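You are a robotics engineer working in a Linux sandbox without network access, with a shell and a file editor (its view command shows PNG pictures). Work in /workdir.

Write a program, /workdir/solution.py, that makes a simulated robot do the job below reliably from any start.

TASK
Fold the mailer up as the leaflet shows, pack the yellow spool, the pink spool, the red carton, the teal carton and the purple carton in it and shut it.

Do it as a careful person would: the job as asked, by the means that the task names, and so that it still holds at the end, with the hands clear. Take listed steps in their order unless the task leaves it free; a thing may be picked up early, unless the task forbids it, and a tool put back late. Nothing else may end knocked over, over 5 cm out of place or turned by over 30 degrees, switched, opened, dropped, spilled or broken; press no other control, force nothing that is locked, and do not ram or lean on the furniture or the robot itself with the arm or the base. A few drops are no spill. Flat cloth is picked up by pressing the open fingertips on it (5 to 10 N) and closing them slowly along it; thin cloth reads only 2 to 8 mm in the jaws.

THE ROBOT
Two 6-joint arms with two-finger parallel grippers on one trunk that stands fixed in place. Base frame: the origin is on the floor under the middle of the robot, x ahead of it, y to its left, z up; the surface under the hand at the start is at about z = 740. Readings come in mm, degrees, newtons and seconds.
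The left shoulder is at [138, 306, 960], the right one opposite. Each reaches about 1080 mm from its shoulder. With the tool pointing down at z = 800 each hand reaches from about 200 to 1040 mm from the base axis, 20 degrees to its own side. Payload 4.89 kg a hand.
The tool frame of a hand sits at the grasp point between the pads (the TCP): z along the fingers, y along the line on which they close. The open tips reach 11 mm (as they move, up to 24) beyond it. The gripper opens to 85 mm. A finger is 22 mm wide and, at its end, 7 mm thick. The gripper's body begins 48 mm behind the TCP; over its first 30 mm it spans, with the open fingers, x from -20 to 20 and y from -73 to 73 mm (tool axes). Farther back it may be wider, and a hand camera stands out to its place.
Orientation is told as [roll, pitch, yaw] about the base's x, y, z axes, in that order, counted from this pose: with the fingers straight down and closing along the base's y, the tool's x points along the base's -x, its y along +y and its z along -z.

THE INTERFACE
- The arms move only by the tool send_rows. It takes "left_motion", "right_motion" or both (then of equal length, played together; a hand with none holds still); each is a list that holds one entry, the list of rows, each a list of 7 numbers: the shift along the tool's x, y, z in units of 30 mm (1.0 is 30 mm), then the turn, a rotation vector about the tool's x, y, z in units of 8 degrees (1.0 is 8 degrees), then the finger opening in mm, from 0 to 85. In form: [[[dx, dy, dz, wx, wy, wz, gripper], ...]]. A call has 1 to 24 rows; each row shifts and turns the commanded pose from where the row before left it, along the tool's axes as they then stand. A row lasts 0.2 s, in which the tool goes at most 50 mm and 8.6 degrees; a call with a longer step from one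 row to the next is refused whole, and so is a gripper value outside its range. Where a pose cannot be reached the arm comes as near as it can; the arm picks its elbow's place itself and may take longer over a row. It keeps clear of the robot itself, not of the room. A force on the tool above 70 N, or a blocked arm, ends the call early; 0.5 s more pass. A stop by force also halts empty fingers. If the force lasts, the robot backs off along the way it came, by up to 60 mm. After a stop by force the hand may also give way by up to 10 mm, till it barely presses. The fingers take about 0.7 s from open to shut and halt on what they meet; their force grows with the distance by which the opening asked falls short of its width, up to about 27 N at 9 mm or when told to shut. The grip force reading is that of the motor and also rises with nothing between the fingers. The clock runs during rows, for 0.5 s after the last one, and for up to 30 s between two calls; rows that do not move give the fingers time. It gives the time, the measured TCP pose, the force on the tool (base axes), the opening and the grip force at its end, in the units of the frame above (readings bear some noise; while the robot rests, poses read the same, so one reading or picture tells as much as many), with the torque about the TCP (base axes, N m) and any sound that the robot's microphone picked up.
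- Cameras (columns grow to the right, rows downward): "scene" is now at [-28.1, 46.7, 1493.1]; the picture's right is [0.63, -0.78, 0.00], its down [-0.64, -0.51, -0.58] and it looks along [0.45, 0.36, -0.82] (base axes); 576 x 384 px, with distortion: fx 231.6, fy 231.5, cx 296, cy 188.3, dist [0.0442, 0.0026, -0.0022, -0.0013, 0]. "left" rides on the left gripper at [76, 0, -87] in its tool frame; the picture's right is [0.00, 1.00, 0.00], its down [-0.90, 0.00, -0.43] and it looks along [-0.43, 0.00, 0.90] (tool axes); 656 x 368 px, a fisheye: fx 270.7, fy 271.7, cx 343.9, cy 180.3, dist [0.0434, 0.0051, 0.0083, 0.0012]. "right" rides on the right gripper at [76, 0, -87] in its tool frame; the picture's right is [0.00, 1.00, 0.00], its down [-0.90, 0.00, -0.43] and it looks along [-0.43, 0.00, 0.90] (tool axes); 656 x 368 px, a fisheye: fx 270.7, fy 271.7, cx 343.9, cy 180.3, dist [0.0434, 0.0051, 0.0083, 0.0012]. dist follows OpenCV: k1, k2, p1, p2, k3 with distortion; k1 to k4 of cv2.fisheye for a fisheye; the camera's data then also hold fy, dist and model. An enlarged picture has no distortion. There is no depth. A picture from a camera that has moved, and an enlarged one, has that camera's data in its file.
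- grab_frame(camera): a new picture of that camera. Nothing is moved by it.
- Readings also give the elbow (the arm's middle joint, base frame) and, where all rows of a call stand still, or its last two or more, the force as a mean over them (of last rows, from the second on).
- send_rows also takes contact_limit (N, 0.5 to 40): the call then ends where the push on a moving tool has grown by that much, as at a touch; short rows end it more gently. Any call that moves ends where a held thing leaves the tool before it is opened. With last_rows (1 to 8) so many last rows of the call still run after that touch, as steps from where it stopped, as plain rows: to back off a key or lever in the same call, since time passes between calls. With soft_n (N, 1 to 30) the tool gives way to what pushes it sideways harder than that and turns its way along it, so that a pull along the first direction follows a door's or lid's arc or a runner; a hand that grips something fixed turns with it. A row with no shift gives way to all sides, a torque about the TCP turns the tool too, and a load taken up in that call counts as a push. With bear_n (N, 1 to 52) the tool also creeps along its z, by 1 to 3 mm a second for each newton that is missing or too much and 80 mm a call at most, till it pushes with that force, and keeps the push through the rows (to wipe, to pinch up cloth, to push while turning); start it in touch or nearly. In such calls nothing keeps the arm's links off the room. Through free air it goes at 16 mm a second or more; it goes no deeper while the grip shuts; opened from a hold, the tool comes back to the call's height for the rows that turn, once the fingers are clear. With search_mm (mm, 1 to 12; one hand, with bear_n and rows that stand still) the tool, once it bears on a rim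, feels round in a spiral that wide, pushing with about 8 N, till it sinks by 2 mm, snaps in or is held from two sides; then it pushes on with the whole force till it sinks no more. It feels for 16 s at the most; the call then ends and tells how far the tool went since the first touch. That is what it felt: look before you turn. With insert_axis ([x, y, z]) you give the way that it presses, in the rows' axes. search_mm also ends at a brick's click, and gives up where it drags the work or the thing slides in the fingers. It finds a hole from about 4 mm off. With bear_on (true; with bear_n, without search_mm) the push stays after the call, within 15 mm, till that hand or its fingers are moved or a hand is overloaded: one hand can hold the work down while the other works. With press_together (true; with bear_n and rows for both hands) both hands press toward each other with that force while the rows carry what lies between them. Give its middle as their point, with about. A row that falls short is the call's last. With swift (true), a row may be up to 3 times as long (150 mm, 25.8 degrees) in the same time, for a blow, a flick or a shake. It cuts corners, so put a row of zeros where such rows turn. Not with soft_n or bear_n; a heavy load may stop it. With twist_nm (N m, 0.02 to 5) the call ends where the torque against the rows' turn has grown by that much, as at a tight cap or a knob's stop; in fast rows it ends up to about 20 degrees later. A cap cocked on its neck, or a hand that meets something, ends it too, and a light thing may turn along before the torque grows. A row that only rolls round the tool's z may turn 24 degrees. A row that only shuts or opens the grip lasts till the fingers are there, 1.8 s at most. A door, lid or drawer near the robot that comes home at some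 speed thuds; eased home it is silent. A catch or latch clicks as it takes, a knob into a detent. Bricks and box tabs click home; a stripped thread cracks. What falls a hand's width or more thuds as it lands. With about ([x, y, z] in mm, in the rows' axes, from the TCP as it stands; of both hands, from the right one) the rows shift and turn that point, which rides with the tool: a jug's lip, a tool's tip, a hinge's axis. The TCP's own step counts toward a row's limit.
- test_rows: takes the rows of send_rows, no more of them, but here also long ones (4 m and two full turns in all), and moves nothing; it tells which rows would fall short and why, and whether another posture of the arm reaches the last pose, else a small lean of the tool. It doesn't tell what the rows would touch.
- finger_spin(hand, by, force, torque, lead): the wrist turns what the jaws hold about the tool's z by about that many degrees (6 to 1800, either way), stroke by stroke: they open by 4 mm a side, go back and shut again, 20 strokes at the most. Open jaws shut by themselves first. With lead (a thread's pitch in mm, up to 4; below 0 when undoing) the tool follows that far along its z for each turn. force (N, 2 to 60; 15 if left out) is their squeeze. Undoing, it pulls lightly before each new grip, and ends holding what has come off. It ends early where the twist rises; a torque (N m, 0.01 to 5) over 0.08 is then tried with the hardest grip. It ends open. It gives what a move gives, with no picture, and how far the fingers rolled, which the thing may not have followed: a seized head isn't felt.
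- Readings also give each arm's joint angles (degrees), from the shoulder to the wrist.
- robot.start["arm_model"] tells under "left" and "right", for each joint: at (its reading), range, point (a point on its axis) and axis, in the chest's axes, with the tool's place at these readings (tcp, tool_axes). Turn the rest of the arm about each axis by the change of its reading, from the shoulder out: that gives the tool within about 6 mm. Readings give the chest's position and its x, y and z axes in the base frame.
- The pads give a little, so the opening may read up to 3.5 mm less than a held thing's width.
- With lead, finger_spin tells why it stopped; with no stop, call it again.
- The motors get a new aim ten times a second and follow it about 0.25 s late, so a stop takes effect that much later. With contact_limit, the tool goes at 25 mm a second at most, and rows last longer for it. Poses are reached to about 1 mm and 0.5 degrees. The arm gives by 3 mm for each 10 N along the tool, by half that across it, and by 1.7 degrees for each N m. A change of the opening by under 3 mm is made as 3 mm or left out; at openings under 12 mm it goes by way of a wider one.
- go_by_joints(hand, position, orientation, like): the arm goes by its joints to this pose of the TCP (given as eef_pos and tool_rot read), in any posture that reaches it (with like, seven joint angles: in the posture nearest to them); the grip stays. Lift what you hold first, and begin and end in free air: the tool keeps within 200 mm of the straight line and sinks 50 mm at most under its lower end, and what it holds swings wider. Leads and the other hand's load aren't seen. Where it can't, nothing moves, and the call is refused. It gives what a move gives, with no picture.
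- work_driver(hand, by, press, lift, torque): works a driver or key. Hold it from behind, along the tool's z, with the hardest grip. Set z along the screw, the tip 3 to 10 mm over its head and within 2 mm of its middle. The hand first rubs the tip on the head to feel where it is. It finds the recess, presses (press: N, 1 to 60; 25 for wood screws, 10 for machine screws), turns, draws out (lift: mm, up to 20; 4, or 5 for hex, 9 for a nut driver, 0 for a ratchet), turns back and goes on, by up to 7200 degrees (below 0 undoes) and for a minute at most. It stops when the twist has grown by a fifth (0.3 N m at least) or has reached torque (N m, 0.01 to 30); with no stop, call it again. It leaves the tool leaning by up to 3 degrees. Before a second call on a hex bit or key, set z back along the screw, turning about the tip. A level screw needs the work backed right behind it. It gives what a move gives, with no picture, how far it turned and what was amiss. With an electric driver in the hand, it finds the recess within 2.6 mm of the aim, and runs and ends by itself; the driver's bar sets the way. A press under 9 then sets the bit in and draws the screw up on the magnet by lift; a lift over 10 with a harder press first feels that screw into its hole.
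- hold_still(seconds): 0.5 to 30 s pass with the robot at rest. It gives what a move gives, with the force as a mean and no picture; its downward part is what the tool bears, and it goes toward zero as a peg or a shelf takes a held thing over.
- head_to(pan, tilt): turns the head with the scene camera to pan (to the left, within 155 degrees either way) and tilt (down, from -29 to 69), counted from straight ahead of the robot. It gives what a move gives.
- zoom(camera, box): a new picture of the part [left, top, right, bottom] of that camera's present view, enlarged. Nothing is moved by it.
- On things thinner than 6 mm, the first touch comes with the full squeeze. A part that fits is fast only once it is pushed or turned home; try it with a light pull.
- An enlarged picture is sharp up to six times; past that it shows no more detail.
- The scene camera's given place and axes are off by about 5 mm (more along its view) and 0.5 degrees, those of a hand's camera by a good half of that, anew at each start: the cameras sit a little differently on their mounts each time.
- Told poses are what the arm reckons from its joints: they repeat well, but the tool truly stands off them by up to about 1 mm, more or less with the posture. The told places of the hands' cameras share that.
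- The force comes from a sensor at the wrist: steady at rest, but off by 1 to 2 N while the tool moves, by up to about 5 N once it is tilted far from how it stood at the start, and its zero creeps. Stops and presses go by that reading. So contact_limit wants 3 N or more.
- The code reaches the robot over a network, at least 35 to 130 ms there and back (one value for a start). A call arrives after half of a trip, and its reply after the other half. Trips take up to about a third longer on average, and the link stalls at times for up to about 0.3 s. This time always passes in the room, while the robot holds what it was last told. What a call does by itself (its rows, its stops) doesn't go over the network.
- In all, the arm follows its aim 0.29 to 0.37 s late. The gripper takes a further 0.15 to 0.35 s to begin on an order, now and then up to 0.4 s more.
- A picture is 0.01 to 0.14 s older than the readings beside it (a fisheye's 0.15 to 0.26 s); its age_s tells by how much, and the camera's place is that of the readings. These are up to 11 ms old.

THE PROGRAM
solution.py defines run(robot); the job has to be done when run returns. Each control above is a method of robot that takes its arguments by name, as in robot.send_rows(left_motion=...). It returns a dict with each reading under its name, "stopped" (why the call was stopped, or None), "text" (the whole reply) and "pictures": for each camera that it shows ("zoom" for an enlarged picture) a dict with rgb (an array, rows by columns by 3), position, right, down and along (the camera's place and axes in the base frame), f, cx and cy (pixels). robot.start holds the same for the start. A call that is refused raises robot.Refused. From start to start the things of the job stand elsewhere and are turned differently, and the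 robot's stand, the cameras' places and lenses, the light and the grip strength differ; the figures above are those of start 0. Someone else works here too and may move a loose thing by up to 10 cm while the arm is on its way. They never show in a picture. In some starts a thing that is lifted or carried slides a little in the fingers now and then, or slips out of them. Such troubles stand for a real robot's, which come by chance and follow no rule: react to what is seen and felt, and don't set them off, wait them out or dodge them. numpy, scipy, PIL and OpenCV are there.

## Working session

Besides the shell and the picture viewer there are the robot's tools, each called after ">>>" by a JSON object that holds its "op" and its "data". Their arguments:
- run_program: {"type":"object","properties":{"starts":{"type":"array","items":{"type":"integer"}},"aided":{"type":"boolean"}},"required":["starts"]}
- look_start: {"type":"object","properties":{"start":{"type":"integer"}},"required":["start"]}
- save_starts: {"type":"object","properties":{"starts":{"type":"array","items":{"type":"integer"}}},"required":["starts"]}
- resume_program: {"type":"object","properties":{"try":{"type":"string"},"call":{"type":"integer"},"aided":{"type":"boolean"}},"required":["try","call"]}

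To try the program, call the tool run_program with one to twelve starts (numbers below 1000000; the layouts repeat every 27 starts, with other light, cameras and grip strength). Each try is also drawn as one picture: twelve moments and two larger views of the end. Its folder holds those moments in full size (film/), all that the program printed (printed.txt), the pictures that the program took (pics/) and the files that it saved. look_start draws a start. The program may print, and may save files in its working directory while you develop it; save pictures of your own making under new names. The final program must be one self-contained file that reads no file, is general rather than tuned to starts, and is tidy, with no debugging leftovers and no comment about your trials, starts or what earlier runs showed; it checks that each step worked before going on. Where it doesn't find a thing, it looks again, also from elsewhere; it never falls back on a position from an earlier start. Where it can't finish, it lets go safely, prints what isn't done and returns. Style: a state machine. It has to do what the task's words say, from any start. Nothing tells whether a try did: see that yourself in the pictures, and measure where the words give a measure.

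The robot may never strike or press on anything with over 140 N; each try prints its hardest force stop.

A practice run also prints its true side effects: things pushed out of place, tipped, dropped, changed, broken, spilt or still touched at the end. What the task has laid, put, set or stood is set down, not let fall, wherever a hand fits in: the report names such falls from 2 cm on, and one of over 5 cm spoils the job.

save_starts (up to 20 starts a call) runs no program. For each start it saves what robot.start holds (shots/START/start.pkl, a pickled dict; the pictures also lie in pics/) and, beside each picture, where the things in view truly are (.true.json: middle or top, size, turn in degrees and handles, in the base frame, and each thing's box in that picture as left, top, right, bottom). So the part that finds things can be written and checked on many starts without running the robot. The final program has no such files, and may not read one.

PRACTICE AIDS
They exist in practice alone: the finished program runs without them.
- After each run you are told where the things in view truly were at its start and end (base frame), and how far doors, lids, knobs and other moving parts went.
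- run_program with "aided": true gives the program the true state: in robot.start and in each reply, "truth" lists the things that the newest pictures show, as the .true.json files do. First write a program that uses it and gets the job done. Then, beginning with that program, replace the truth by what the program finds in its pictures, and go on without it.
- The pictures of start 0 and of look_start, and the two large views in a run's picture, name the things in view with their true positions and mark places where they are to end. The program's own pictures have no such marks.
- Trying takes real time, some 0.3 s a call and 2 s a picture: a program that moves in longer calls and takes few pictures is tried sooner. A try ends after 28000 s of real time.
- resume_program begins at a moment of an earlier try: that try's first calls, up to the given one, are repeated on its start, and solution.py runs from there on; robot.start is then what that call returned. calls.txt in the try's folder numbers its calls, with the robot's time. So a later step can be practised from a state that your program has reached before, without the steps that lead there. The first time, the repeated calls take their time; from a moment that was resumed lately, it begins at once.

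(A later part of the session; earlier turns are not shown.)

```bash
cd /workdir; cat src/g_rig.py src/h_fold.py
```

```text
# ---------------------------------------------------------------- moving the hands

Pose = collections.namedtuple("Pose", "tip axes opening")
LENS, GAZE = vec(76, 0, -87) - TIP, vec(-0.43, 0, 0.9)
LOAD_BALLS = np.array([(*(heading(a) * 30 + TIP - Z * 8), 10) for a in range(0, 360, 45)])


def turn_between(a, b):
    return np.degrees(Rotation.from_matrix(a.T @ b).as_rotvec())


def blend(a, b, count):
    turn = turn_between(a.axes, b.axes)
    return [Pose(a.tip + (b.tip - a.tip) * t, a.axes @ spin(turn, t), b.opening) for t in np.linspace(0, 1, count + 1)[1:]]


def rows_between(a, b, step):
    return math.ceil(max(np.linalg.norm(b.tip - a.tip) / step, np.linalg.norm(turn_between(a.axes, b.axes)) / 8, 0.5))


def row(a, b):
    shift = a.axes.T @ (b.tip - b.axes @ TIP - a.tip) + TIP
    return [float(value) for value in (*shift / 30, *turn_between(a.axes, b.axes) / 8, b.opening)]


def lean_and_camera(axes):
    lean = np.cross(Z, -axes[:, 2])
    lean *= math.degrees(math.acos(min(-axes[2, 2], 1))) / (np.linalg.norm(lean) + 1e-9)
    return lean, azimuth(spin(lean, -1) @ axes[:, 0])


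def sweep(hand, a, b, count=None):
    """Evenly spaced tips and axes from one pose to another, turning the way that the wrist allows."""
    (lean0, camera0), (lean1, camera1) = lean_and_camera(a.axes), lean_and_camera(b.axes)
    for turn in sorted(wrap(camera1 - camera0) + vec(0, 360, -360), key=abs):
        needed = max(np.linalg.norm(b.tip - a.tip) / 38, math.hypot(turn, np.linalg.norm(lean1 - lean0)) / 7.5)
        times = np.linspace(0, 1, count or int(needed) + 2)
        tips = a.tip + (b.tip - a.tip) * times[:, None]
        axes = np.array([spin(lean0 + (lean1 - lean0) * t, 1) @ tool(camera0 + turn * t) for t in times])
        if abs(np.diff(solve_arm(hand, tips - axes @ TIP, axes)[0][:, 5])).max() < 180:
            break
    return tips, axes


class Rig:
    """The robot's hands and cameras. Poses are in the base frame and refer to the tip of the shut fingers."""

    def __init__(self, robot):
        self.robot, self.readings = robot, robot.start
        self.errors = {camera: np.zeros(6) for camera in ("scene", *HANDS)}
        self.aim = {hand: self.measured(hand, float(np.clip(self.width(hand), 0, 85))) for hand in HANDS}
        self.unloaded = {hand: np.zeros(3) for hand in HANDS}
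        self.heard, self.room, self.parked, self.scene = "", None, {}, None

    def width(self, hand):
        return self.readings[f"{hand}_gripper_width"]

    def measured(self, hand, opening):
        axes = from_rpy(self.readings[f"{hand}_tool_rot"])
        return Pose(self.readings[f"{hand}_eef_pos"] + axes @ TIP, axes, opening)

    def force(self, hand):
        return self.readings[f"{hand}_ft_force"] - self.unloaded[hand]

    def tare(self, hand):
        self.unloaded[hand] = vec(*self.readings[f"{hand}_ft_force"])

    def call(self, control, **arguments):
        try:
            return getattr(self.robot, control)(**arguments)
        except self.robot.Refused as refusal:
            raise Failed(f"{control} was refused: {refusal}") from None

    def wait(self, seconds):
        self.readings = self.call("hold_still", seconds=seconds)

    def play(self, ways, step=40, pause=0, **options):
        """Takes hands through their lists of poses together. Returns whether a contact limit ended that."""
        tracks = {hand: [self.aim[hand]] for hand in ways}
        for leg in range(max(map(len, ways.values()))):
            goals = {hand: way[min(leg, len(way) - 1)] for hand, way in ways.items()}
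            count = max(rows_between(tracks[hand][-1], goal, step) for hand, goal in goals.items())
            for hand, goal in goals.items():
                tracks[hand] += blend(tracks[hand][-1], goal, count)
        for track in tracks.values():
            track += track[-1:] * pause
        for first in range(0, len(track) - 1, 24):
            parts = {hand: track[first:first + 25] for hand, track in tracks.items()}
            self.readings = self.call("send_rows", **options, **{
                f"{hand}_motion": [[row(a, b) for a, b in zip(part, part[1:])]] for hand, part in parts.items()})
            self.heard += str(self.readings.get("heard") or "")
            stopped, short = self.readings["stopped"], "out of reach" in self.readings["text"]
            for hand, part in parts.items():
                self.aim[hand] = self.measured(hand, part[-1].opening) if stopped or short else part[-1]
            if stopped and "contact_limit" in options:
                return True
            if stopped or short:
                raise Failed(stopped or "a pose was out of reach")
        return False

    def crossing(self, hand, start, goal, count, things, loaded):
        """The lowest way from one pose to another that clears the things on the bench, its ease and the arm's spheres."""
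        tips, axes = sweep(hand, start, goal, count)
        if loaded:
            tips[:-1, 2] = start.tip[2]
        opening = max(start.opening, goal.opening)
        lifts = np.arange(0, 230, 6.0)
        raised = tips + lifts[:, None, None] * Z
        ease, balls = arm_ease(self.room, hand, raised, np.broadcast_to(axes, raised.shape + (3,)), opening)
        near = balls[..., :HAND_BALLS + 5, :]
        gap = (things.query(near[..., :3], distance_upper_bound=70)[0] - near[..., 3]).min(-1)
        if loaded:
            centres = (raised - axes @ TIP)[:, :, None] + LOAD_BALLS[:, :3] @ axes.transpose(0, 2, 1)
            gap = np.minimum(gap + 6, things.query(centres, distance_upper_bound=70)[0].min(-1) - 8)
        heights = tips[:, 2] + lifts[np.minimum(np.minimum(ease, gap), 8).argmax(0)]
        heights = np.where(heights > tips[:, 2], heights, 0)
        tips[:, 2] = np.maximum(tips[:, 2], ndimage.maximum_filter1d(heights, 3))
        tips[:, 2] = np.minimum(np.maximum.accumulate(tips[:, 2]), np.maximum.accumulate(tips[::-1, 2])[::-1])
        ease, balls = arm_ease(self.room, hand, tips, axes, opening)
        way = [Pose(tip, turn, goal.opening) for tip, turn in zip(tips, axes)]
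        return [way[0]._replace(opening=start.opening)] + way[1:] + [goal], ease.min(), balls

    def rehearse(self, stages, things, loaded):
        """The ways for a list of stages, and the least room that the arms have on them."""
        poses, all_ways, worst = dict(self.aim), [], 6
        for goals in stages:
            count = max(len(sweep(hand, poses[hand], goal)[0]) for hand, goal in goals.items())
            ways, balls = {}, {hand: arm_ease(self.room, hand, *pose)[1][None] for hand, pose in poses.items()}
            for hand, goal in goals.items():
                ways[hand], ease, balls[hand] = self.crossing(hand, poses[hand], goal, count, things, loaded)
                poses[hand], worst = goal, min(worst, ease + 6)
            gaps = ball_gap(balls["left"][:, :-7], balls["right"][:, :-7])
            worst = min(worst, gaps.min() - min(gaps[0], gaps[-1] if goals is stages[-1] else 8, 8) + 8, gaps.min() + 30)
            all_ways.append(ways)
        return worst, all_ways

    def travel(self, goals, things, loaded=False):
        """Brings hands to new poses through free air, one after the other or by way of a parking place if need be."""
        plans = [[goals]] + [[{hand: goals[hand]} for hand in order if hand in goals] for order in (HANDS, HANDS[::-1])]
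        for hand in HANDS:
            if OTHER[hand] in goals:
                plans.append([{hand: self.parked[hand]}] + [{h: goals[h]} for h in (OTHER[hand], hand) if h in goals])
        best = None
        for plan in plans:
            rehearsal = self.rehearse(plan, things, loaded)
            if best is None or rehearsal[0] > best[0] + 1:
                best = rehearsal
            if best[0] >= 6:
                break
        if best[0] < -10:
            raise Failed("the arms have no room for a move")
        for ways in best[1]:
            self.play(ways, step=45, pause=2 * (ways is best[1][-1]))
        for hand in goals:
            aim = self.aim[hand]
            actual = self.measured(hand, aim.opening)
            if np.linalg.norm(actual.tip - aim.tip) > 1.8 or np.linalg.norm(turn_between(actual.axes, aim.axes)) > 0.8:
                self.aim[hand] = actual
            self.tare(hand)

    def view(self, picture, camera):
        mount = self.aim[camera].axes if camera in HANDS else np.array(
            [picture[k] for k in ("right", "down", "along")]).T
        view = View(picture, camera, mount, self.readings, self.errors)
        if camera == "scene":
            self.scene = view
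        return self.balanced(view)

    def balanced(self, view):
        points = MAP[::3, ::3][self.room.top[::3, ::3]] if self.room else MAP[::3, ::3].reshape(-1, 3)
        position, (_, _, along) = view.placement()
        middle = position + along * (position[2] - BENCH_Z) / max(-along[2], 0.5)
        view.balance(points[np.linalg.norm((points - middle)[:, :2], axis=1) < 400][None])
        return view

    def look(self, camera):
        return self.view(self.call("grab_frame", camera=camera)["pictures"][camera], camera)

    def zoom(self, points):
        """An enlarged picture from the scene camera that takes in these points."""
        pixels, size = self.scene.project(points), self.scene.clear.shape[::-1]
        low, high = pixels.min(0) - 12, pixels.max(0) + 12
        half = max((high - low) / (3, 2)) * vec(1.5, 1)
        middle = np.clip((low + high) / 2, half, size - half)
        box = np.clip([middle - half, middle + half], 0, size).ravel()
        picture = self.call("zoom", camera="scene", box=[int(v) for v in box])["pictures"]["zoom"]
        return self.balanced(View(picture, "scene", self.scene.mount, self.readings, self.errors))

    def turn_head(self, pan, tilt):
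        self.readings = self.call("head_to", pan=float(pan), tilt=float(tilt))
        return self.look("scene")

    def find_parking(self, work):
        for hand in HANDS:
            tips = grid((320, 380, 440), -SIGN[hand] * np.arange(300, 720, 40), BENCH_Z + 290).reshape(-1, 3)
            ease = arm_ease(self.room, hand, tips, np.tile(tool(180), (len(tips), 1, 1)))[0]
            away = np.minimum(np.linalg.norm(tips[:, :2] - work[:2], axis=1), 430)
            self.parked[hand] = Pose(tips[(np.minimum(ease, 30) + away / 10 - abs(tips[:, 1]) / 100).argmax()], tool(180), 0)

    def viewpoints(self, hand, target, count):
        """Poses from which a hand's camera looks at a point, from well different sides."""
        options = []
        for camera, lean, distance in itertools.product(range(0, 360, 20), (20, 0, -15), (310, 370, 450)):
            axes = tool(camera, lean, camera + 180)
            tip = target - axes @ (GAZE * distance + LENS)
            ease = arm_ease(self.room, hand, tip, axes)[0]
            detour = abs(solve_arm(hand, tip, axes)[0][5]) / 12
            if ease > 12 and tip[2] > BENCH_Z + 150:
                options.append((lean / 3 - distance / 15 - detour, camera, Pose(tip, axes, 0)))
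        groups = itertools.combinations(options, min(count, len(options)))
        best = max(groups, key=lambda group: sum(option[0] for option in group)
                   + sum(min(abs(wrap(a[1] - b[1])), 140) / 3 for a, b in itertools.combinations(group, 2)))
        return [option[2] for option in best]


class Hand:
    """One hand, moved in a frame on the bench."""

    def __init__(self, rig, name, frame):
        self.rig, self.name, self.frame = rig, name, frame

    def way(self, *stops):
        """Poses for a list of stops: a tip, or a tip (None to stay) with axes (None to keep) and an opening."""
        poses = [self.rig.aim[self.name]]
        for stop in stops:
            tip, axes, opening = (*stop, None)[:3] if isinstance(stop, tuple) else (stop, None, None)
            last = poses[-1]
            poses.append(Pose(last.tip if tip is None else self.frame.point(tip),
                              last.axes if axes is None else self.frame.tool(axes),
                              last.opening if opening is None else opening))
        return {self.name: poses[1:]}

    def go(self, *stops, **how):
        return self.rig.play(self.way(*stops), **how)

    def grip(self, opening, pause=3):
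        self.go((None, None, opening), pause=pause)
        return self.rig.width(self.name)

    def aim(self):
        return self.frame.local(self.rig.aim[self.name].tip)

    def tip(self):
        return self.frame.local(self.rig.measured(self.name, 0).tip)

    def force(self):
        return self.rig.force(self.name) @ self.frame.axes

    def rise(self, height):
        tip = self.tip()
        self.go(tip + Z * 10, vec(*tip[:2], max(height, tip[2] + 12)))


# ---------------------------------------------------------------- working the card with the fingers

HOVER = 80
PAD = 6.5
BACK_PROFILE = [0, 7, 10, 38, 45, 90], [PAD, PAD, 12, 12, 30, 60]  # the shut fingers' half width over their tip
EDGE_PROFILE = [0, 38, 42, 62, 66, 104, 108], [11, 11, 13, 13, 20, 20, 54]


def outer_face(*panels):
    """The outer face of panels (length, crease angle) in a row, as (out, up) from the first crease, 1 mm apart."""
    start, angle, points = vec(0, THICK / 2), 0, []
    for length, crease in panels:
        angle += crease
        along = heading(angle)[:2]
        points.append(start + heading(angle - 90)[:2] * THICK / 2
                      + np.linspace(0, length, int(length) + 1)[:, None] * along)
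        start = start + length * along
    return np.concatenate(points)


def beside(face, height, profile=BACK_PROFILE):
    """How far out upright fingers with their tip at a height stand when they touch a face."""
    face = face[face[:, 1] >= min(height, face[:, 1].max()) - 0.5]
    return (face[:, 0] + np.interp(face[:, 1] - height, *profile)).max()


def hold(hand, point, axes, force, against=0):
    """Presses the shut fingers on the flat card, with a force that leans a little against the work."""
    touch = vec(*point, THICK - min(axes[2] @ (x, y, 0) for x in (-9, 9) for y in (-6, 6)))
    push = (against * 0.15 - Z) * force
    hand.go((touch + Z * 6, axes))
    hand.go(touch, touch + 0.17 * push + 0.15 * axes[:, 2] * (axes[:, 2] @ push), step=4, pause=1)
    if hand.force()[2] < 0.4 * force:
        raise Failed("the hand does not bear on the card")


def hold_corner(hand):
    """Presses on the top of the front wall, at its left end."""
    hand.go((vec(-93.5, -69, 62), HOLD_CORNER))
    hand.go(vec(-93, -68.5, 49.5), step=5, pause=1)
    if hand.force()[2] < 5:
        raise Failed("the hand does not bear on the front wall")


def lift_edge(hand, crease, out, length, axes, force, top):
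    """Catches a flat panel's edge with the fingertip and lifts it along its arc."""
    def at(radius, angle=0):
        return crease + out * (PAD + radius * cos(angle)) + Z * (radius * sin(angle) - 2)

    for attempt in range(3):
        hand.go((at(length + 8) + Z * 40, axes), at(length + 6) + Z * 10, at(length + 4) + Z * 3, at(length + 4),
                step=30, pause=1)
        radius = length - force / 3.5
        while radius > length - 12:
            hand.go(at(radius), step=3, pause=1)
            push = hand.force() @ out
            if push > 0.85 * force:
                break
            radius -= np.clip((force - push) / 2.7, 0.8, 2.5)
        if radius > length - 12:
            hand.go(*(at(radius, angle) for angle in np.linspace(0, top, 9)[1:]), pause=1)
            if np.linalg.norm(hand.force()) > 0.4 * force:
                hand.go(hand.aim() + out * 10)
                return
        hand.go(hand.tip() + Z * 25)
        force += 1.5
    raise Failed("the fingertip does not catch the card's edge")


def fold_panel(hand, crease, out, length, axes, top, seconds):
    """Gets the fingers behind a raised panel and folds it over to an angle for a while."""
    def at(angle):
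        height = max(1, length * sin(angle) - 14) if angle < 90 else max(6, (length - 13) * sin(angle) + 1.5 - 1.5 * cos(angle))
        return crease + out * (beside(outer_face((length, angle)), height) - 0.7) + Z * height

    behind = crease + out * (length + 15)
    hand.go((behind + Z * min(hand.aim()[2], 30), axes), behind + Z * 12, step=25)
    hand.go(behind + Z, *(at(angle) for angle in np.linspace(14, top, (top - 14) // 8)), step=12, pause=1)
    hand.rig.wait(seconds)
    hand.go(*(at(top - back) + Z * 8 for back in (20, 40, 60)), step=15)
    hand.rise(HOVER)


def fold_ear(hand, end, first, top):
    """Sweeps the ear at one end (-1 front, 1 back) of the standing right side inward."""
    def at(angle):
        along, normal = vec(-sin(angle), end * cos(angle), 0), vec(cos(angle), end * sin(angle), 0)
        return vec(SIDE_X, end * EAR_Y, 24) + along * 40 + normal * (1.5 + 11 * abs(normal[1]) + 12 * abs(normal[0]))

    hand.go((at(first) + Z * 50, UPRIGHT), at(first))
    hand.go(*(at(angle) for angle in np.linspace(first + 15, top, 13)), step=25, pause=1)
    hand.rig.wait(3)
    hand.go(*(at(top - back) for back in (20, 40, 60, 78)), at(top - 78) + Z * 50, step=20)


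def roll_front(hand):
    """Curls the inner wall, stands the front wall up and rolls the inner wall over the ears. The hand stays on it."""
    crease, out = vec(25, -WALL_Y, 0), -Y

    def behind(wall, curl):
        face = outer_face((WALL_LEN, wall), (TOP_LEN, curl * 0.6), (INNER_LEN, curl * 0.4))
        height = max(0.5, face[-17, 1] if wall + curl > 90 else face[-1, 1] - 16)
        return crease + out * beside(face, height) + Z * height

    def over(curl):
        reach, height = outer_face((WALL_LEN, 88), (TOP_LEN, curl * 0.7), (INNER_LEN, curl * 0.3))[-18]
        return crease + out * reach + Z * (height + PAD * abs(sin(88 + curl) / cos(88 + curl)) + 1.5)

    lift_edge(hand, vec(25, -121, 0), out, 51, SIDEWAYS, force=14, top=52)
    start = crease + out * (WALL_LEN + TOP_LEN + INNER_LEN + 13)
    hand.go(start + Z * 25, start + Z * 0.5, step=15, pause=1)
    hand.go(*(behind(*angles) for angles in ((0, 20), (0, 35), (0, 48), (10, 52), (20, 52), (30, 50))),
            *((behind(wall, 48), tool(0, (wall - 30) / 4, 0)) for wall in (40, 50, 60, 70, 80, 88)), step=15, pause=1)
    hand.go(*(over(curl) for curl in (60, 75, 90, 100, 110)), step=8, pause=1)
    if hand.force()[2] < 4:
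        raise Failed("the inner wall is not under the finger")


def pinch_front(hand, other):
    """Straddles the rolled front wall and squeezes the inner wall against the ears."""
    hand.go(vec(5, 25, 30), (vec(-50, 30, 100), tool(150, 25, 140)), (vec(-65, -30, 100), STRADDLE, 40),
            vec(-60, -61, 75), pause=2)
    hand.go(vec(-60, -61, 42), step=6, pause=1)
    hand.go((vec(-60, -59, 28), None, 32), (vec(-60, -61, 14), None, 26), step=4, pause=1)
    other.go(other.aim() + vec(30, 0, 70))
    hand.go((vec(-60, -67, 14), None, 14), pause=2)
    hand.go((vec(-60, -68, 14), None, 3), pause=4)
    for _ in range(4):
        if hand.rig.width(hand.name) < 12:
            break
        hand.rig.wait(1.5)
    width = hand.rig.width(hand.name)
    hand.grip(46)
    hand.rise(HOVER + 10)
    if not 6 < width < 12:
        raise Failed("the inner wall does not go home")


def press_tabs(hand):
    """Presses on the wall's top till the tabs click into their slots."""
    hand.go((vec(20, -63.5, 57), SIDEWAYS))
    for height in (48, 45, 42, 39):
        hand.go(vec(20, -63.5, height), step=3, pause=2)
        if hand.force()[2] > 17:
            break
    pressed = hand.force()[2] > 10
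    hand.rise(HOVER)
    if not pressed or "click" not in hand.rig.heard:
        raise Failed("the tabs do not click home")


def swing_back_wall(hand):
    """Takes the lid by its flap and swings it up, under a light pull, so that the back wall's crease gives."""
    def at(angle):
        lean = 0.45 * angle
        return (vec(40, WALL_Y, 1.5) + vec(0, cos(angle), sin(angle)) * 182 + vec(0, -sin(lean), cos(lean)) * 8.5,
                tool(0, lean, -90))

    hand.go((vec(40, FLAP_Y, 10), SIDEWAYS), pause=1)
    hand.grip(0, pause=4)
    hand.go(*(at(angle) for angle in (5, 10, 15, 20, 30, 40, 50, 60, 70, 80, 88, 94)), step=25, pause=1)
    hand.rig.wait(3)
    hand.go(*(at(angle) for angle in (80, 70, 60, 50, 45)), step=25)
    hand.grip(50)
    tip, axes = at(45)
    hand.go(tip - axes[:, 2] * 50)


def close_lid(tucker, pusher):
    """One hand pushes the lid over; the other holds the box, then tucks the flap in behind the front wall."""
    def on_lid(wall, lid, along=55):
        face = outer_face((WALL_LEN, wall), (134, lid))[49:]
        height = face[along, 1] if wall + lid > 90 else face[-1, 1] - (134 - along)
        reach = beside(face[along:] if wall + lid > 90 else face, height, EDGE_PROFILE)
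        return vec(-20, WALL_Y + reach, height)

    def on_flap(lid, slope, down):
        return (vec(-20, WALL_Y - LID_LEN * sin(lid), 49.5 + LID_LEN * cos(lid)) - vec(0, cos(slope), sin(slope)) * down
                + vec(0, -sin(slope), cos(slope)) * 1.5 - TUCK[:, 1] * np.sign(TUCK[1, 1]) * PAD)

    hold_corner(tucker)
    pusher.go((vec(-20, 260, 55), BACKWARD))
    pusher.go(*(on_lid(*place) for place in (
        (28, 0, 98), (35, 0, 98), (45, 0, 96), (55, 0, 93), (65, 3, 88), (75, 6, 82), (83, 8, 76), (90, 8, 70),
        (90, 18, 65), (90, 28, 62), (90, 36, 58), (90, 43), (90, 50), (90, 57), (90, 64))), step=15, pause=1)
    tip = tucker.tip()
    tucker.go(tip + (-1, 0, 3), tip + (-10, -5, 8), step=8)
    tucker.go(vec(-110, -125, 80), step=20)
    pusher.go(on_lid(90, 69), step=15)
    tucker.go((vec(-60, -120, 98), TUCK), vec(-20, -106, 97), on_flap(68, 15, 35), step=25)
    tucker.go(*(on_flap(68, *place) for place in ((30, 34), (45, 32), (60, 30), (72, 28.5), (85, 27))), step=6, pause=1)
    for way, lid in ((on_flap(72, 88, 27), 75), (on_flap(75, 90, 25), 78), (on_flap(75, 90, 25) - Y * 10, 82)):
        tucker.rig.play({**tucker.way(way), **pusher.way(on_lid(90, lid))}, step=4, pause=1)
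        if pusher.force()[2] > 16:
            tucker.go(vec(-30, -130, 90))
            raise Failed("the flap or a wing catches on a wall")
    tucker.go(vec(-30, -130, 90))
    pusher.go(on_lid(90, 90), step=4, pause=2)
    sunk = pusher.tip()[2] < on_lid(90, 86)[2]
    pusher.rise(HOVER + 40)
    if not sunk:
        raise Failed("the lid does not go down")
```

```bash
cd /workdir; cat src/i_job.py
```

```text
# ---------------------------------------------------------------- the job

SLOTS = {  # in the order of packing: the place in the box, the way the jaws close and the width between them
    "purple carton": ((0, 46), 90, 32),
    "red carton": ((0, 7), 0, 52),
    "teal carton": ((0, -33.5), 0, 52),
    "yellow spool": ((-59, 1), 90, 50),
    "pink spool": ((59, 1), 90, 50),
}
SIDE_OF = {1: "right", -1: "left"}
LOCKED = {"front wall": 90, "wall top": 92, "inner wall": 87, "left side": 90, "right side": 90,
          "left front ear": 90, "right front ear": 90}
SHUT = {"back wall": 89, "lid": 90, "flap": 88, "left back ear": 90, "right back ear": 90}


class State(enum.Enum):
    SURVEY = "find the mailer and the things"
    ARRANGE = "make room to work"
    SIDES = "fold up the sides"
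    EARS = "fold in the ears"
    FRONT = "roll over the front wall"
    TABS = "lock the tabs in their slots"
    WINGS = "crease the wings"
    FLAP = "crease the flap"
    BACK = "fold up the back wall"
    PACK = "pack the things"
    SHUT = "shut the lid"
    DONE = "done"


class Job:
    """The state machine. Each state's method does one piece of work, checks it and returns the next state."""

    def __init__(self, robot):
        self.rig = Rig(robot)
        self.pose, self.angles, self.items, self.packed = None, {}, {}, set()
        self.places, self.calibrated_at, self.locked, self.slides = None, None, False, 0
        self.handlers = {State.SURVEY: self.survey, State.ARRANGE: self.arrange, State.SIDES: self.fold_side,
                         State.EARS: self.fold_ears, State.FRONT: self.fold_front, State.TABS: self.lock_tabs,
                         State.WINGS: self.crease_wing, State.FLAP: self.crease_flap, State.BACK: self.fold_back,
                         State.PACK: self.pack_item, State.SHUT: self.shut_lid}

    def run(self):
        state, failures = State.SURVEY, collections.Counter()
        while state is not State.DONE:
            try:
                state = self.handlers[state]()
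            except Failed as trouble:
                print(f"Trouble trying to {state.value}: {trouble}.")
                failures[state] += 1
                self.let_go()
                if failures[state] > 4:
                    print("Not done: " + ", ".join(left.value for left in self.remaining()) + ".")
                    break
                state = State.SURVEY if self.places is None else State.ARRANGE
        self.withdraw()

    # ---- what is known

    def unfolded(self, part, least):
        """The mirrors that bring a panel which is not yet folded to the right hand."""
        return [mirror for mirror, side in SIDE_OF.items() if self.angles.get(f"{side} {part}", 0) < least]

    def remaining(self):
        angle = self.angles.get
        pending = {State.SIDES: self.unfolded("side", 75),
                   State.EARS: self.unfolded("front ear", 70) + self.unfolded("back ear", 70),
                   State.FRONT: angle("front wall", 0) < 80, State.TABS: not self.locked,
                   State.WINGS: self.unfolded("wing", 80), State.FLAP: angle("flap", 0) < 35,
                   State.BACK: angle("back wall", 0) < 25, State.PACK: len(self.packed) < len(SLOTS),
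                   State.SHUT: angle("lid", 0) < 85}
        return [state for state, waiting in pending.items() if waiting]

    def next_state(self):
        return (self.remaining() + [State.DONE])[0]

    def parts_left(self):
        users = {"sides": {State.SIDES, State.EARS, State.WINGS}, "front": {State.FRONT, State.TABS},
                 "flap": {State.FLAP}, "back": {State.BACK}, "lid": {State.SHUT}}
        return [part for part, states in users.items() if states & set(self.remaining())]

    def loose_items(self):
        return {name: pose for name, pose in self.items.items() if name not in self.packed}

    def things(self, without=None):
        """Points on the mailer and on the things that lie about."""
        points = [Frame(self.pose).point(card_points(self.angles))]
        for name, pose in self.items.items():
            if name != without:
                points += [(*pose[:2], BENCH_Z + ITEM_HEIGHT) + item_outline(name, pose[2]) * size for size in (1, 0.5)]
        return cKDTree(np.concatenate(points))

    # ---- getting about

    def travel(self, **goals):
        self.rig.travel(goals, self.things())

    def park(self, *hands):
        away = {hand: self.rig.parked[hand] for hand in hands
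                if np.linalg.norm(self.rig.aim[hand].tip - self.rig.parked[hand].tip) > 10}
        if away:
            self.travel(**away)

    def let_go(self):
        """Takes both hands up and off the work."""
        for hand in HANDS:
            aim = self.rig.aim[hand] = self.rig.measured(hand, self.rig.aim[hand].opening)
            rise = max(BENCH_Z + HOVER + 20 - aim.tip[2], 10)
            with contextlib.suppress(Failed):
                self.rig.play({hand: [aim._replace(tip=aim.tip + Z * rise)]}, step=20)

    def withdraw(self):
        if self.rig.parked:
            with contextlib.suppress(Failed):
                self.park(*HANDS)

    def hands(self, mirror):
        frame = Frame(self.pose, mirror)
        return Hand(self.rig, frame.left, frame), Hand(self.rig, frame.right, frame)

    def approach(self, mirror, left, right):
        """Brings both hands to stops over the mailer, makes sure where it lies and returns them."""
        for _ in range(3):
            before = self.pose
            hands = self.hands(mirror)
            self.travel(**{hand.name: hand.way((*stop, 0)[:3])[hand.name][0] for hand, stop in zip(hands, (left, right))})
            self.locate()
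            if np.linalg.norm((self.pose - before) * (1, 1, 3)) < 12:
                return self.hands(mirror)
            if work_ease(self.rig.room, self.pose[None], self.parts_left())[0] < 2:
                break
        raise Failed("the mailer has been moved")

    def steadied(self, hand):
        """Checks that the mailer still lies where a hand has come down on it. Returns the other hand."""
        before = self.pose
        self.locate()
        if np.linalg.norm((self.pose - before) * (1, 1, 3)) > 8:
            raise Failed("the mailer has been moved")
        return self.hands(hand.frame.mirror)[1]

    # ---- looking

    def mailer_views(self):
        middle = Frame(self.pose).point(MIDDLE)
        near = [hand for hand in HANDS if np.linalg.norm(self.rig.aim[hand].tip - middle) < 400]
        return [self.rig.zoom(np.concatenate(outlines(self.pose, self.angles)))] + [self.rig.look(hand) for hand in near]

    def locate(self):
        """Finds the mailer's pose anew. Returns the pictures."""
        for attempt in range(3):
            views = self.mailer_views()
            pose, _, share = fit_mailer(views, self.pose, self.angles, loose=list(self.angles),
                                        reaches=(12, 6) if self.calibrated_at is None else (10, 4, 2))
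            if share > 0.55:
                self.pose = pose
                return views
            if attempt:
                self.park(*HANDS)
            guess, share = search_mailer(self.rig.look("scene"), self.angles, self.pose, self.pose[2] + np.arange(-45, 46, 5))
            if share > 0.35:
                self.pose = guess
        raise Failed("the mailer is not to be seen")

    def confirm(self, wanted, *otherwise):
        """Checks in pictures that creases stand as wanted rather than in one of some other ways."""
        self.angles = {**self.angles, **wanted}
        views = self.locate()
        shapes = [self.angles] + [{**self.angles, **angles} for angles in otherwise]
        self.angles = likeliest(views, self.pose, shapes)
        if self.angles is not shapes[0]:
            raise Failed("the card has sprung back")

    def calibrate(self):
        """Learns how the cameras sit on their mounts from pictures of the flat blank. Returns the pictures."""
        for _ in range(3):
            self.park(*HANDS)
            self.locate()
            before, views = self.pose, []
            for hand in HANDS:
                for pose in self.rig.viewpoints(hand, Frame(self.pose).point(MIDDLE), 2):
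                    self.travel(**{hand: pose})
                    views.append(self.rig.look(hand))
                self.park(hand)
            views += self.locate()[:1]
            if np.linalg.norm(self.pose - before) < 4:
                self.pose, _, share = fit_mailer(views, self.pose, {}, cameras=list(self.rig.errors), reaches=(20, 10, 4, 2))
                if share > 0.6:
                    self.calibrated_at = self.pose
                    return views
        raise Failed("the pictures of the blank do not agree")

    def spot_item(self, name, views):
        """The pose of a thing in the picture that shows it best, or None."""
        allowed = (self.rig.room.inset(MAP) > -10) & (np.linalg.norm(MAP - Frame(self.pose).point(MIDDLE), axis=-1) < 640)
        pose, score = max((find_item(view, name, allowed) for view in views), key=lambda fit: fit[1])
        return pose if score > 0.54 else None

    def look_over(self, target):
        """Pictures of a place from the nearer hand."""
        hand, views = min(HANDS, key=lambda hand: np.linalg.norm(shoulder(hand) - target)), []
        for viewpoint in self.rig.viewpoints(hand, target, 1):
            self.park(OTHER[hand])
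            self.travel(**{hand: viewpoint})
            views.append(self.rig.look(hand))
        self.learn(views)
        return views

    def learn(self, views):
        self.rig.room.learn(views, outlines(self.pose, self.angles) + [footprint(*item) for item in self.items.items()])

    def search_item(self, name):
        """Looks for a thing again, first from where the hands are, then from over the bench."""
        pose = self.spot_item(name, [self.rig.look(camera) for camera in self.rig.errors])
        room = self.rig.room
        middle = room.bench.local(Frame(self.pose).point(MIDDLE))
        targets = [room.bench.point((middle[0] + x, y, 0)) for x, y in ((0, 250), (-300, 180), (280, 180), (-300, 400), (280, 400))]
        if name in self.items:
            targets.insert(0, vec(*self.items[name][:2], BENCH_Z))
        for target in targets:
            if pose is None:
                pose = self.spot_item(name, self.look_over(target) + [self.rig.look("scene")])
        if pose is None:
            raise Failed(f"the {name} is not to be seen")
        self.items[name] = pose

    # ---- handling the things

    def best_grip(self, name, widths, leans):
        """The easiest way to grip a thing: its ease, the hand, the pose with open jaws and the width between them."""
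        pose, things, options = self.items[name], self.things(without=name), []
        for hand, width, lean, turn in itertools.product(HANDS, widths, leans, range(0, 360, 15)):
            if "carton" in name and (turn + 90 * (width == ITEMS[name][0])) % 180:
                continue
            axes, opening = tool(pose[2] + turn, lean, pose[2] + turn), min(width + 22, 85)
            tip = (vec(*pose[:2], BENCH_Z + THICK * self.in_box(pose, 20) + 8)
                   + axes[:, 2] * (TIP[2] - tip_depth(width) + 6 - 0.1 * abs(lean)))
            ease, balls = arm_ease(self.rig.room, hand, tip + np.outer((8, 45, HOVER), Z), np.tile(axes, (3, 1, 1)), opening)
            near = balls[:, :HAND_BALLS + 5]
            gap = (things.query(near[..., :3])[0] - near[..., 3]).min() + 10
            detour = abs(solve_arm(hand, tip, axes)[0][5]) / 60 + np.linalg.norm(tip - shoulder(hand)) / 200 + abs(lean) / 3
            options.append((min(ease.min(), gap, 25) - detour + 5, hand, Pose(tip, axes, opening), width))
        return max(options, key=lambda option: option[0])

    def pick(self, name, widths, leans=(0,)):
        """Grips a thing and lifts it a little. Returns the hand and its pose at the grip."""
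        for _ in range(5):
            ease, hand, grip, width = self.best_grip(name, widths, leans)
            if ease < -6:
                raise Failed(f"the hands have no room at the {name}")
            self.park(OTHER[hand])
            self.travel(**{hand: grip._replace(tip=grip.tip + Z * HOVER)})
            grip = self.centred(name, hand, grip, 20)
            if grip is None:
                continue
            self.rig.play({hand: [grip._replace(tip=grip.tip + Z * rise) for rise in (50, 24)]}, step=25, pause=2)
            grip = self.centred(name, hand, grip, 8)
            if grip is None:
                continue
            self.rig.play({hand: [grip._replace(tip=grip.tip + Z * 24)]})
            if self.rig.play({hand: [grip]}, step=5, contact_limit=8) and self.rig.aim[hand].tip[2] > grip.tip[2] + 4:
                continue
            self.rig.play({hand: [grip._replace(opening=width - 5)]}, pause=5)
            if width - 4.2 < self.rig.width(hand) < width + 3:
                self.rig.play({hand: [Pose(grip.tip + Z * 12, grip.axes, width - 5)]}, step=12)
                return hand, grip._replace(opening=width)
            self.rig.play({hand: [grip]}, pause=4)
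        raise Failed(f"the {name} cannot be gripped")

    def centred(self, name, hand, grip, tolerance):
        """The grip, corrected by a picture from the hand; None if the thing lies elsewhere."""
        known = self.items[name]
        pose, score = fit_item(self.rig.look(hand), name, known, THICK * self.in_box(known, 20))
        if score < 0.4:
            self.travel(**{hand: grip._replace(tip=grip.tip + Z * (HOVER + 50))})
            self.search_item(name)
            return None
        shift, turn = vec(*(pose - known)[:2], 0), wrap(2 * (pose[2] - known[2])) / 2 * ("carton" in name)
        self.items[name] = pose
        if max(np.linalg.norm(shift), abs(turn)) < tolerance:
            return Pose(grip.tip + shift, spin(Z, turn) @ grip.axes, grip.opening)

    def carry(self, name, hand, place, height):
        """Brings the held thing to a height over a place, keeping it as low as the way allows."""
        width = self.rig.aim[hand].opening + 5
        self.rig.travel({hand: Pose(place.tip + Z * height, place.axes, width - 5)}, self.things(without=name), loaded=True)
        if self.rig.width(hand) < width - 4.2:
            raise Failed(f"the {name} has slipped out")

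    def set_down(self, hand, place):
        """Lowers the held thing till it stands, opens and rises."""
        held = self.rig.aim[hand].opening
        self.rig.play({hand: [Pose(vec(*place.tip[:2], self.rig.aim[hand].tip[2]), place.axes, held)]}, step=15)
        self.rig.play({hand: [Pose(place.tip - Z * 0.5, place.axes, held)]}, step=5, contact_limit=6)
        there = self.rig.aim[hand]._replace(opening=held + 12)
        self.rig.play({hand: [there]}, pause=4)
        self.rig.play({hand: [there._replace(tip=vec(*there.tip[:2], BENCH_Z + HOVER + 5))]}, step=25, pause=2)

    def in_box(self, pose, slack=0):
        x, y, _ = Frame(self.pose).local((*pose[:2], 0))
        return abs(x) < 70 + slack and -42 - slack < y < 52 + slack

    def put_aside(self, name, route):
        """Moves a thing to the nearest free place off the blank's route, where an upright hand can reach it."""
        room, (length, width, _) = self.rig.room, ITEMS[name]
        hand, grip = self.pick(name, {width, min(length, 52)} & {length, width}, leans=(0, -20, 20))
        spots = MAP[::4, ::4][(room.inset(MAP[::4, ::4]) > 50) & (room.low[::4, ::4] > 70)]
        others = np.array([pose[:2] for other, pose in self.items.items() if other != name])
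        space = np.minimum(item_room(route, spots) - length / 2 - 25, cKDTree(others).query(spots[:, :2])[0] - 100)
        middle, options = vec(*self.items[name][:2], BENCH_Z), []
        for turn in range(-90, 91, 45):
            axes = spin(Z, turn) @ grip.axes
            ease = np.min([arm_ease(room, hand, spots + Z * rise, np.tile(held, (len(spots), 1, 1)), 85)[0]
                           for rise, held in ((10, axes), (HOVER, axes), (HOVER, tool(azimuth(axes[:, 0]))))], 0)
            cost = (np.linalg.norm(spots - middle, axis=1) / 25 + abs(turn) / 30
                    + np.maximum(25 - ease, 0) + np.maximum(-space, 0))
            options.append((cost.min(), turn, axes, spots[cost.argmin()]))
        _, turn, axes, spot = min(options, key=lambda option: option[0])
        place = Pose(spot + spin(Z, turn) @ (grip.tip - middle), axes, grip.opening)
        self.carry(name, hand, place, 12)
        self.set_down(hand, place)
        self.items[name] = vec(*spot[:2], self.items[name][2] + turn)

    def slide(self, route):
        """Presses fingertips on the card and slides it along the first part of a route."""
        def lies_flat(name):
            return name is None or (not self.angles.get(name) and lies_flat(PANELS[name][0]))

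        part, fingers = plan_push(self.rig.room, route, [name for name in PUSH_SPOTS if lies_flat(name)])
        self.park(*(set(HANDS) - set(fingers)))

        def poses(pose, height):
            return {hand: Pose(Frame(pose).point(spot + Z * height), Frame(pose).tool(axes), 0)
                    for hand, (spot, axes) in fingers.items()}

        self.travel(**poses(self.pose, HOVER))
        self.locate()
        if np.linalg.norm((self.pose - part[0]) * (1, 1, 3)) > 12:
            return
        self.rig.play({hand: [pose] for hand, pose in poses(self.pose, 12).items()}, pause=2)
        self.locate()
        if np.linalg.norm((self.pose - part[0]) * (1, 1, 3)) > 15:
            return
        self.rig.play({hand: [pose] for hand, pose in poses(self.pose, -0.5).items()}, step=5, pause=1)
        track = [poses(pose + (self.pose - part[0]), -0.5) for pose in part]
        self.rig.play({hand: [stop[hand] for stop in track] for hand in fingers}, step=14, pause=1)
        self.pose = part[-1]
        self.rig.play({hand: [poses(self.pose, rise)[hand] for rise in (10, HOVER + 30)] for hand in fingers}, pause=2)
        self.locate()

    # ---- the states

    def survey(self):
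        rig = self.rig
        views = [rig.look(camera) for camera in rig.errors]
        pan, tilt = rig.readings["head pan, tilt"]
        for turn in (-35, 35, 0):
            self.pose, share = search_mailer(views[0], {}, (600, 0), range(-180, 180, 5))
            if share > 0.45:
                break
            views[0] = rig.turn_head(pan + turn, tilt)
        else:
            raise Failed("the blank is not to be seen")
        rig.room = Room(*find_bench(views[0], self.pose))
        self.items = {}
        self.learn([rig.balanced(view) for view in views])
        rig.find_parking(self.pose)
        fresh = self.calibrate() + [rig.look(camera) for camera in rig.errors]
        rig.room = Room(*find_bench(views[0], self.pose))
        self.learn(views + fresh)
        self.items = {name: pose for name in ITEMS if (pose := self.spot_item(name, fresh)) is not None}
        for name in ITEMS:
            if name not in self.items:
                self.search_item(name)
            self.learn([])
            if on_map(rig.room.tall, self.items[name]) < 170:
                self.look_over(vec(*self.items[name][:2], BENCH_Z))
        self.places = work_places(rig.room)
        return State.ARRANGE

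    def arrange(self):
        self.locate()
        route = plan_slide(self.rig.room, self.places, self.pose, self.loose_items(), self.parts_left())
        blocking = in_the_way(route, self.loose_items())
        self.slides += 1
        if self.slides > 25:
            raise Failed("there is no place with room to work")
        if blocking:
            self.put_aside(blocking[0], route)
        elif len(route) > 1:
            self.slide(route)
        else:
            self.rig.find_parking(self.pose)
            if not self.angles and np.linalg.norm((self.pose - self.calibrated_at)[:2]) > 40:
                self.calibrate()
            return self.next_state()
        return State.ARRANGE

    def raise_panel(self, mirror, name, held, holding, crease, out, length, axes, top, force=10):
        """One hand holds the card down while the other lifts a panel by its edge and folds it over."""
        holder, worker = self.approach(mirror, (vec(*held, HOVER), holding), (crease + out * (length + 15) + Z * HOVER, axes))
        hold(holder, held, holding, 35, out)
        worker = self.steadied(holder)
        if self.angles.get(name, 0) < 15:
            lift_edge(worker, crease, out, length, axes, force, top=42)
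        fold_panel(worker, crease, out, length, axes, top, seconds=4 if top > 90 else 1)
        holder.rise(HOVER + 20)

    def fold_side(self):
        mirror = self.unfolded("side", 75)[0]
        side = SIDE_OF[mirror]
        self.raise_panel(mirror, f"{side} side", (-45, 0), HOLD_BESIDE, X * SIDE_X, X, SIDE_LEN, UPRIGHT, 165)
        self.confirm({f"{side} side": 90, f"{side} front ear": -35, f"{side} back ear": -35},
                     *({f"{side} side": angle, f"{side} front ear": 0, f"{side} back ear": 0} for angle in (0, 25, 50)))
        return self.next_state()

    def fold_ears(self):
        mirror = min(self.unfolded("front ear", 70) + self.unfolded("back ear", 70))
        side = SIDE_OF[mirror]
        holder, worker = self.approach(mirror, (vec(-45, 0, HOVER), HOLD_BESIDE), (vec(145, -95, HOVER), UPRIGHT))
        hold(holder, (-45, 0), HOLD_BESIDE, 15)
        ears = {f"{side} front ear": (-1, 150, 82), f"{side} back ear": (1, 163, 94)}
        for name, (end, top, _) in ears.items():
            if self.angles[name] < 70:
                fold_ear(worker, end, -62, top)
        holder.rise(HOVER + 20)
        self.confirm({f"{side} side": 85, **{name: rest for name, (_, _, rest) in ears.items()}},
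                     *({name: angle} for name in ears for angle in (-35, 10)))
        return self.next_state()

    def fold_front(self):
        holder, worker = self.approach(better_mirror(self.rig.room, self.pose, "front"),
                                       (vec(10, 20, HOVER + 10), HOLD_BEHIND), (vec(25, -186, HOVER), SIDEWAYS))
        hold(holder, (10, 20), HOLD_BEHIND, 38, -Y)
        worker = self.steadied(holder)
        roll_front(worker)
        self.rig.heard = ""
        pinch_front(holder, worker)
        self.confirm(LOCKED, *({"front wall": wall, "wall top": 40, "inner wall": 40} for wall in (0, 25, 50)))
        return self.next_state()

    def lock_tabs(self):
        _, worker = self.approach(better_mirror(self.rig.room, self.pose, "front"),
                                  (vec(-130, -40, HOVER + 60), STRADDLE), (vec(20, -63.5, HOVER), SIDEWAYS))
        press_tabs(worker)
        self.locked = True
        return self.next_state()

    def crease_wing(self):
        mirror = self.unfolded("wing", 80)[0]
        name = f"{SIDE_OF[mirror]} wing"
        self.raise_panel(mirror, name, (-40, 200), HOLD_BESIDE, vec(WING_X, 200, 0), X, WING_LEN, UPRIGHT, 165)
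        self.confirm({name: 92}, *({name: angle} for angle in (0, 25, 50)))
        return self.next_state()

    def crease_flap(self):
        self.raise_panel(better_mirror(self.rig.room, self.pose, "flap"), "flap", (0, 160), HOLD_BEFORE,
                         Y * FLAP_Y, Y, FLAP_LEN, SIDEWAYS, 88, force=12)
        self.confirm({"flap": 50}, {"flap": 0}, {"flap": 20})
        return self.next_state()

    def fold_back(self):
        holder, worker = self.approach(better_mirror(self.rig.room, self.pose, "back"),
                                       (vec(-94, -70, HOVER + 10), HOLD_CORNER), (vec(40, FLAP_Y, HOVER), SIDEWAYS, 72))
        hold_corner(holder)
        swing_back_wall(worker)
        holder.rise(HOVER + 20)
        self.confirm({"back wall": 39}, {"back wall": 0}, {"back wall": 15}, {"back wall": 0, "lid": 35})
        return self.next_state()

    def pack_item(self):
        name = next(name for name in SLOTS if name not in self.packed)
        slot, closing, width = SLOTS[name]
        if self.best_grip(name, [width], [0])[0] < 0:
            self.put_aside(name, self.pose[None])
        hand, _ = self.pick(name, [width])

        def place(camera):
            frame = Frame(self.pose)
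            return Pose(frame.point((*slot, THICK + 2 + tip_depth(width) - TIP[2])), frame.tool(tool(camera)), width)

        def merit(camera):
            tip, axes, _ = place(camera)
            wrists = [solve_arm(hand, *pose[:2])[0][5] for pose in (place(camera), self.rig.aim[hand])]
            return (min(arm_ease(self.rig.room, hand, tip + Z * 30, axes, width)[0], 15)
                    - abs(wrists[0] - wrists[1]) / 60 - 5 * (wrap(camera) == 90))

        camera = max((closing - 90, closing + 90), key=merit)
        for _ in range(3):
            before = self.pose
            self.carry(name, hand, place(camera), 56)
            self.locate()
            if np.linalg.norm((self.pose - before) * (1, 1, 3)) < 12:
                break
        self.set_down(hand, place(camera))
        pose, score = fit_item(self.rig.look(hand), name, place(camera).tip, THICK)
        self.items[name] = pose
        if score < 0.35 or not self.in_box(pose):
            raise Failed(f"the {name} is not in its place")
        self.packed.add(name)
        return self.next_state()

    def shut_lid(self):
        tucker, pusher = self.approach(better_mirror(self.rig.room, self.pose, "lid"),
                                       (vec(-94, -70, HOVER + 10), HOLD_CORNER), (vec(-20, 265, 170), BACKWARD))
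        close_lid(tucker, pusher)
        self.rig.wait(4)
        self.confirm(SHUT, *({"back wall": wall, "lid": lid, "flap": 55} for wall, lid in ((85, 70), (65, 55), (50, 50))))
        return self.next_state()


def run(robot):
    Job(robot).run()
```

```bash
cd /workdir; cat dev/log.py dev/ed.py dev/cat; dev/build dev/log.py
```

```text
# ---- dev logging
import time as _time
np.set_printoptions(suppress=True,precision=1,linewidth=220)
_T={}; _F=open('log.txt','w'); _J=[None]; _N=[0]
def _log(*a): print(*a,file=_F,flush=True)
def _ab(n): return ''.join(w[0] for w in n.split()[1:]) if n!='mailer lid' else 'lid'
def _truth(L):
    fresh=[t for t in L.get('truth',[])]
    for t in fresh: _T[t['name']]=t
    return ' '.join(f"{_ab(t['name'])}={t['now']:.0f}" for t in sorted(fresh,key=lambda t:t['name']) if 'now' in t and t['name'].startswith('mailer') and abs(t['now'])>1.5)
_call=Rig.call
def _c(self,control,**a):
    L=_call(self,control,**a); _N[0]+=1; s=_truth(L); J=_J[0]
    if control=='send_rows' and J.pose is not None:
        f=Frame(J.pose); o=[]
        for h in HANDS:
            if h+'_motion' in a:
                ax=from_rpy(L[h+'_tool_rot']); o.append(f"{h[0]}{f.local(L[h+'_eef_pos']+ax@TIP)} F{(L[h+'_ft_force']-self.unloaded[h])@f.axes} w{L[h+'_gripper_width']}")
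        ex=[l[:140] for l in L['text'].split('\n') if not l.startswith(('time_s','left_','right_','chest','head pan','left joints','right joints'))]
        import sys; fr=sys._getframe(1); names=[]
        while fr: 
            if fr.f_code.co_name not in('play','go','_w','run','<module>','travel','grip') and fr.f_globals is globals(): names.append(f'{fr.f_code.co_name}:{fr.f_lineno}')
            fr=fr.f_back
        _log(' ',_N[0],L['time_s'],names[0] if names else '',*o,'|',s,*ex)
    return L
Rig.call=_c
def _wrap(name):
    f=getattr(Job,name)
    def _w(self,*a,**k):
        _J[0]=self
        if name not in('locate','travel'): _log('##',name,*[x for x in a if isinstance(x,str)],'call',_N[0],'t',self.rig.readings['time_s'],'cpu',round(_time.process_time()))
        try: r=f(self,*a,**k)
        except Failed as e: _log('!! FAILED',name,e); raise
        m=_T.get('mailer')
        if name in('locate','calibrate'):
            _log('  @',name,self.pose,'err',m and np.array([*(self.pose[:2]-m['centre'][:2]),wrap(self.pose[2]-m['yaw'])]),'tilt',m and m['tilt'],'share',_S[0],'|',' '.join(f"{_ab(n)}={t['now']:.0f}" for n,t in sorted(_T.items()) if 'now' in t and n.startswith('mailer') and abs(t['now'])>1.5))
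        if name=='calibrate': _log('   errors',*self.rig.errors.values())
        if name in('survey','pick','put_aside','pack_item'):
            _log('   items',*[f"{n.split()[0]}{p}"+(f"e{p[:2]-_T[n]['centre'][:2]}" if n in _T else '') for n,p in self.items.items() if name=='survey' or any(n is x or (isinstance(x,str) and n==x) for x in a) or (name=='pack_item' and n in self.packed)])
        if name=='survey':
            import pickle; pickle.dump((self.rig.room.__dict__|{'bench':self.rig.room.bench.__dict__},self.pose,self.items),open('room.pkl','wb'))
        return r
    setattr(Job,name,_w)
for _n in('survey','arrange','fold_side','fold_ears','fold_front','lock_tabs','crease_wing','crease_flap','fold_back','pack_item','shut_lid','locate','calibrate','pick','put_aside','slide','search_item'): _wrap(_n)
_S=[0]; _fit=fit_mailer
def fit_mailer(*a,**k):
    r=_fit(*a,**k); _S[0]=round(r[2],2); return r
import os
def sub(f,*pairs):
    f='/workdir/src/'+f if not f.startswith('/') else f
    s=open(f).read()
    for a,b in zip(pairs[::2],pairs[1::2]):
        assert s.count(a)==1,(f,a,s.count(a)); s=s.replace(a,b)
    open(f,'w').write(s)
def cut(f,a,b,new):
    f='/workdir/src/'+f; s=open(f).read(); assert s.count(a)==1,(a,s.count(a)); i=s.index(a); j=s.index(b,i+1) if b else len(s); open(f,'w').write(s[:i]+new+s[j:])
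#!/bin/bash
cd /workdir/src; cat [a-y]_*.py > ../dev/S.py
1850 solution.py
11:42:14
```

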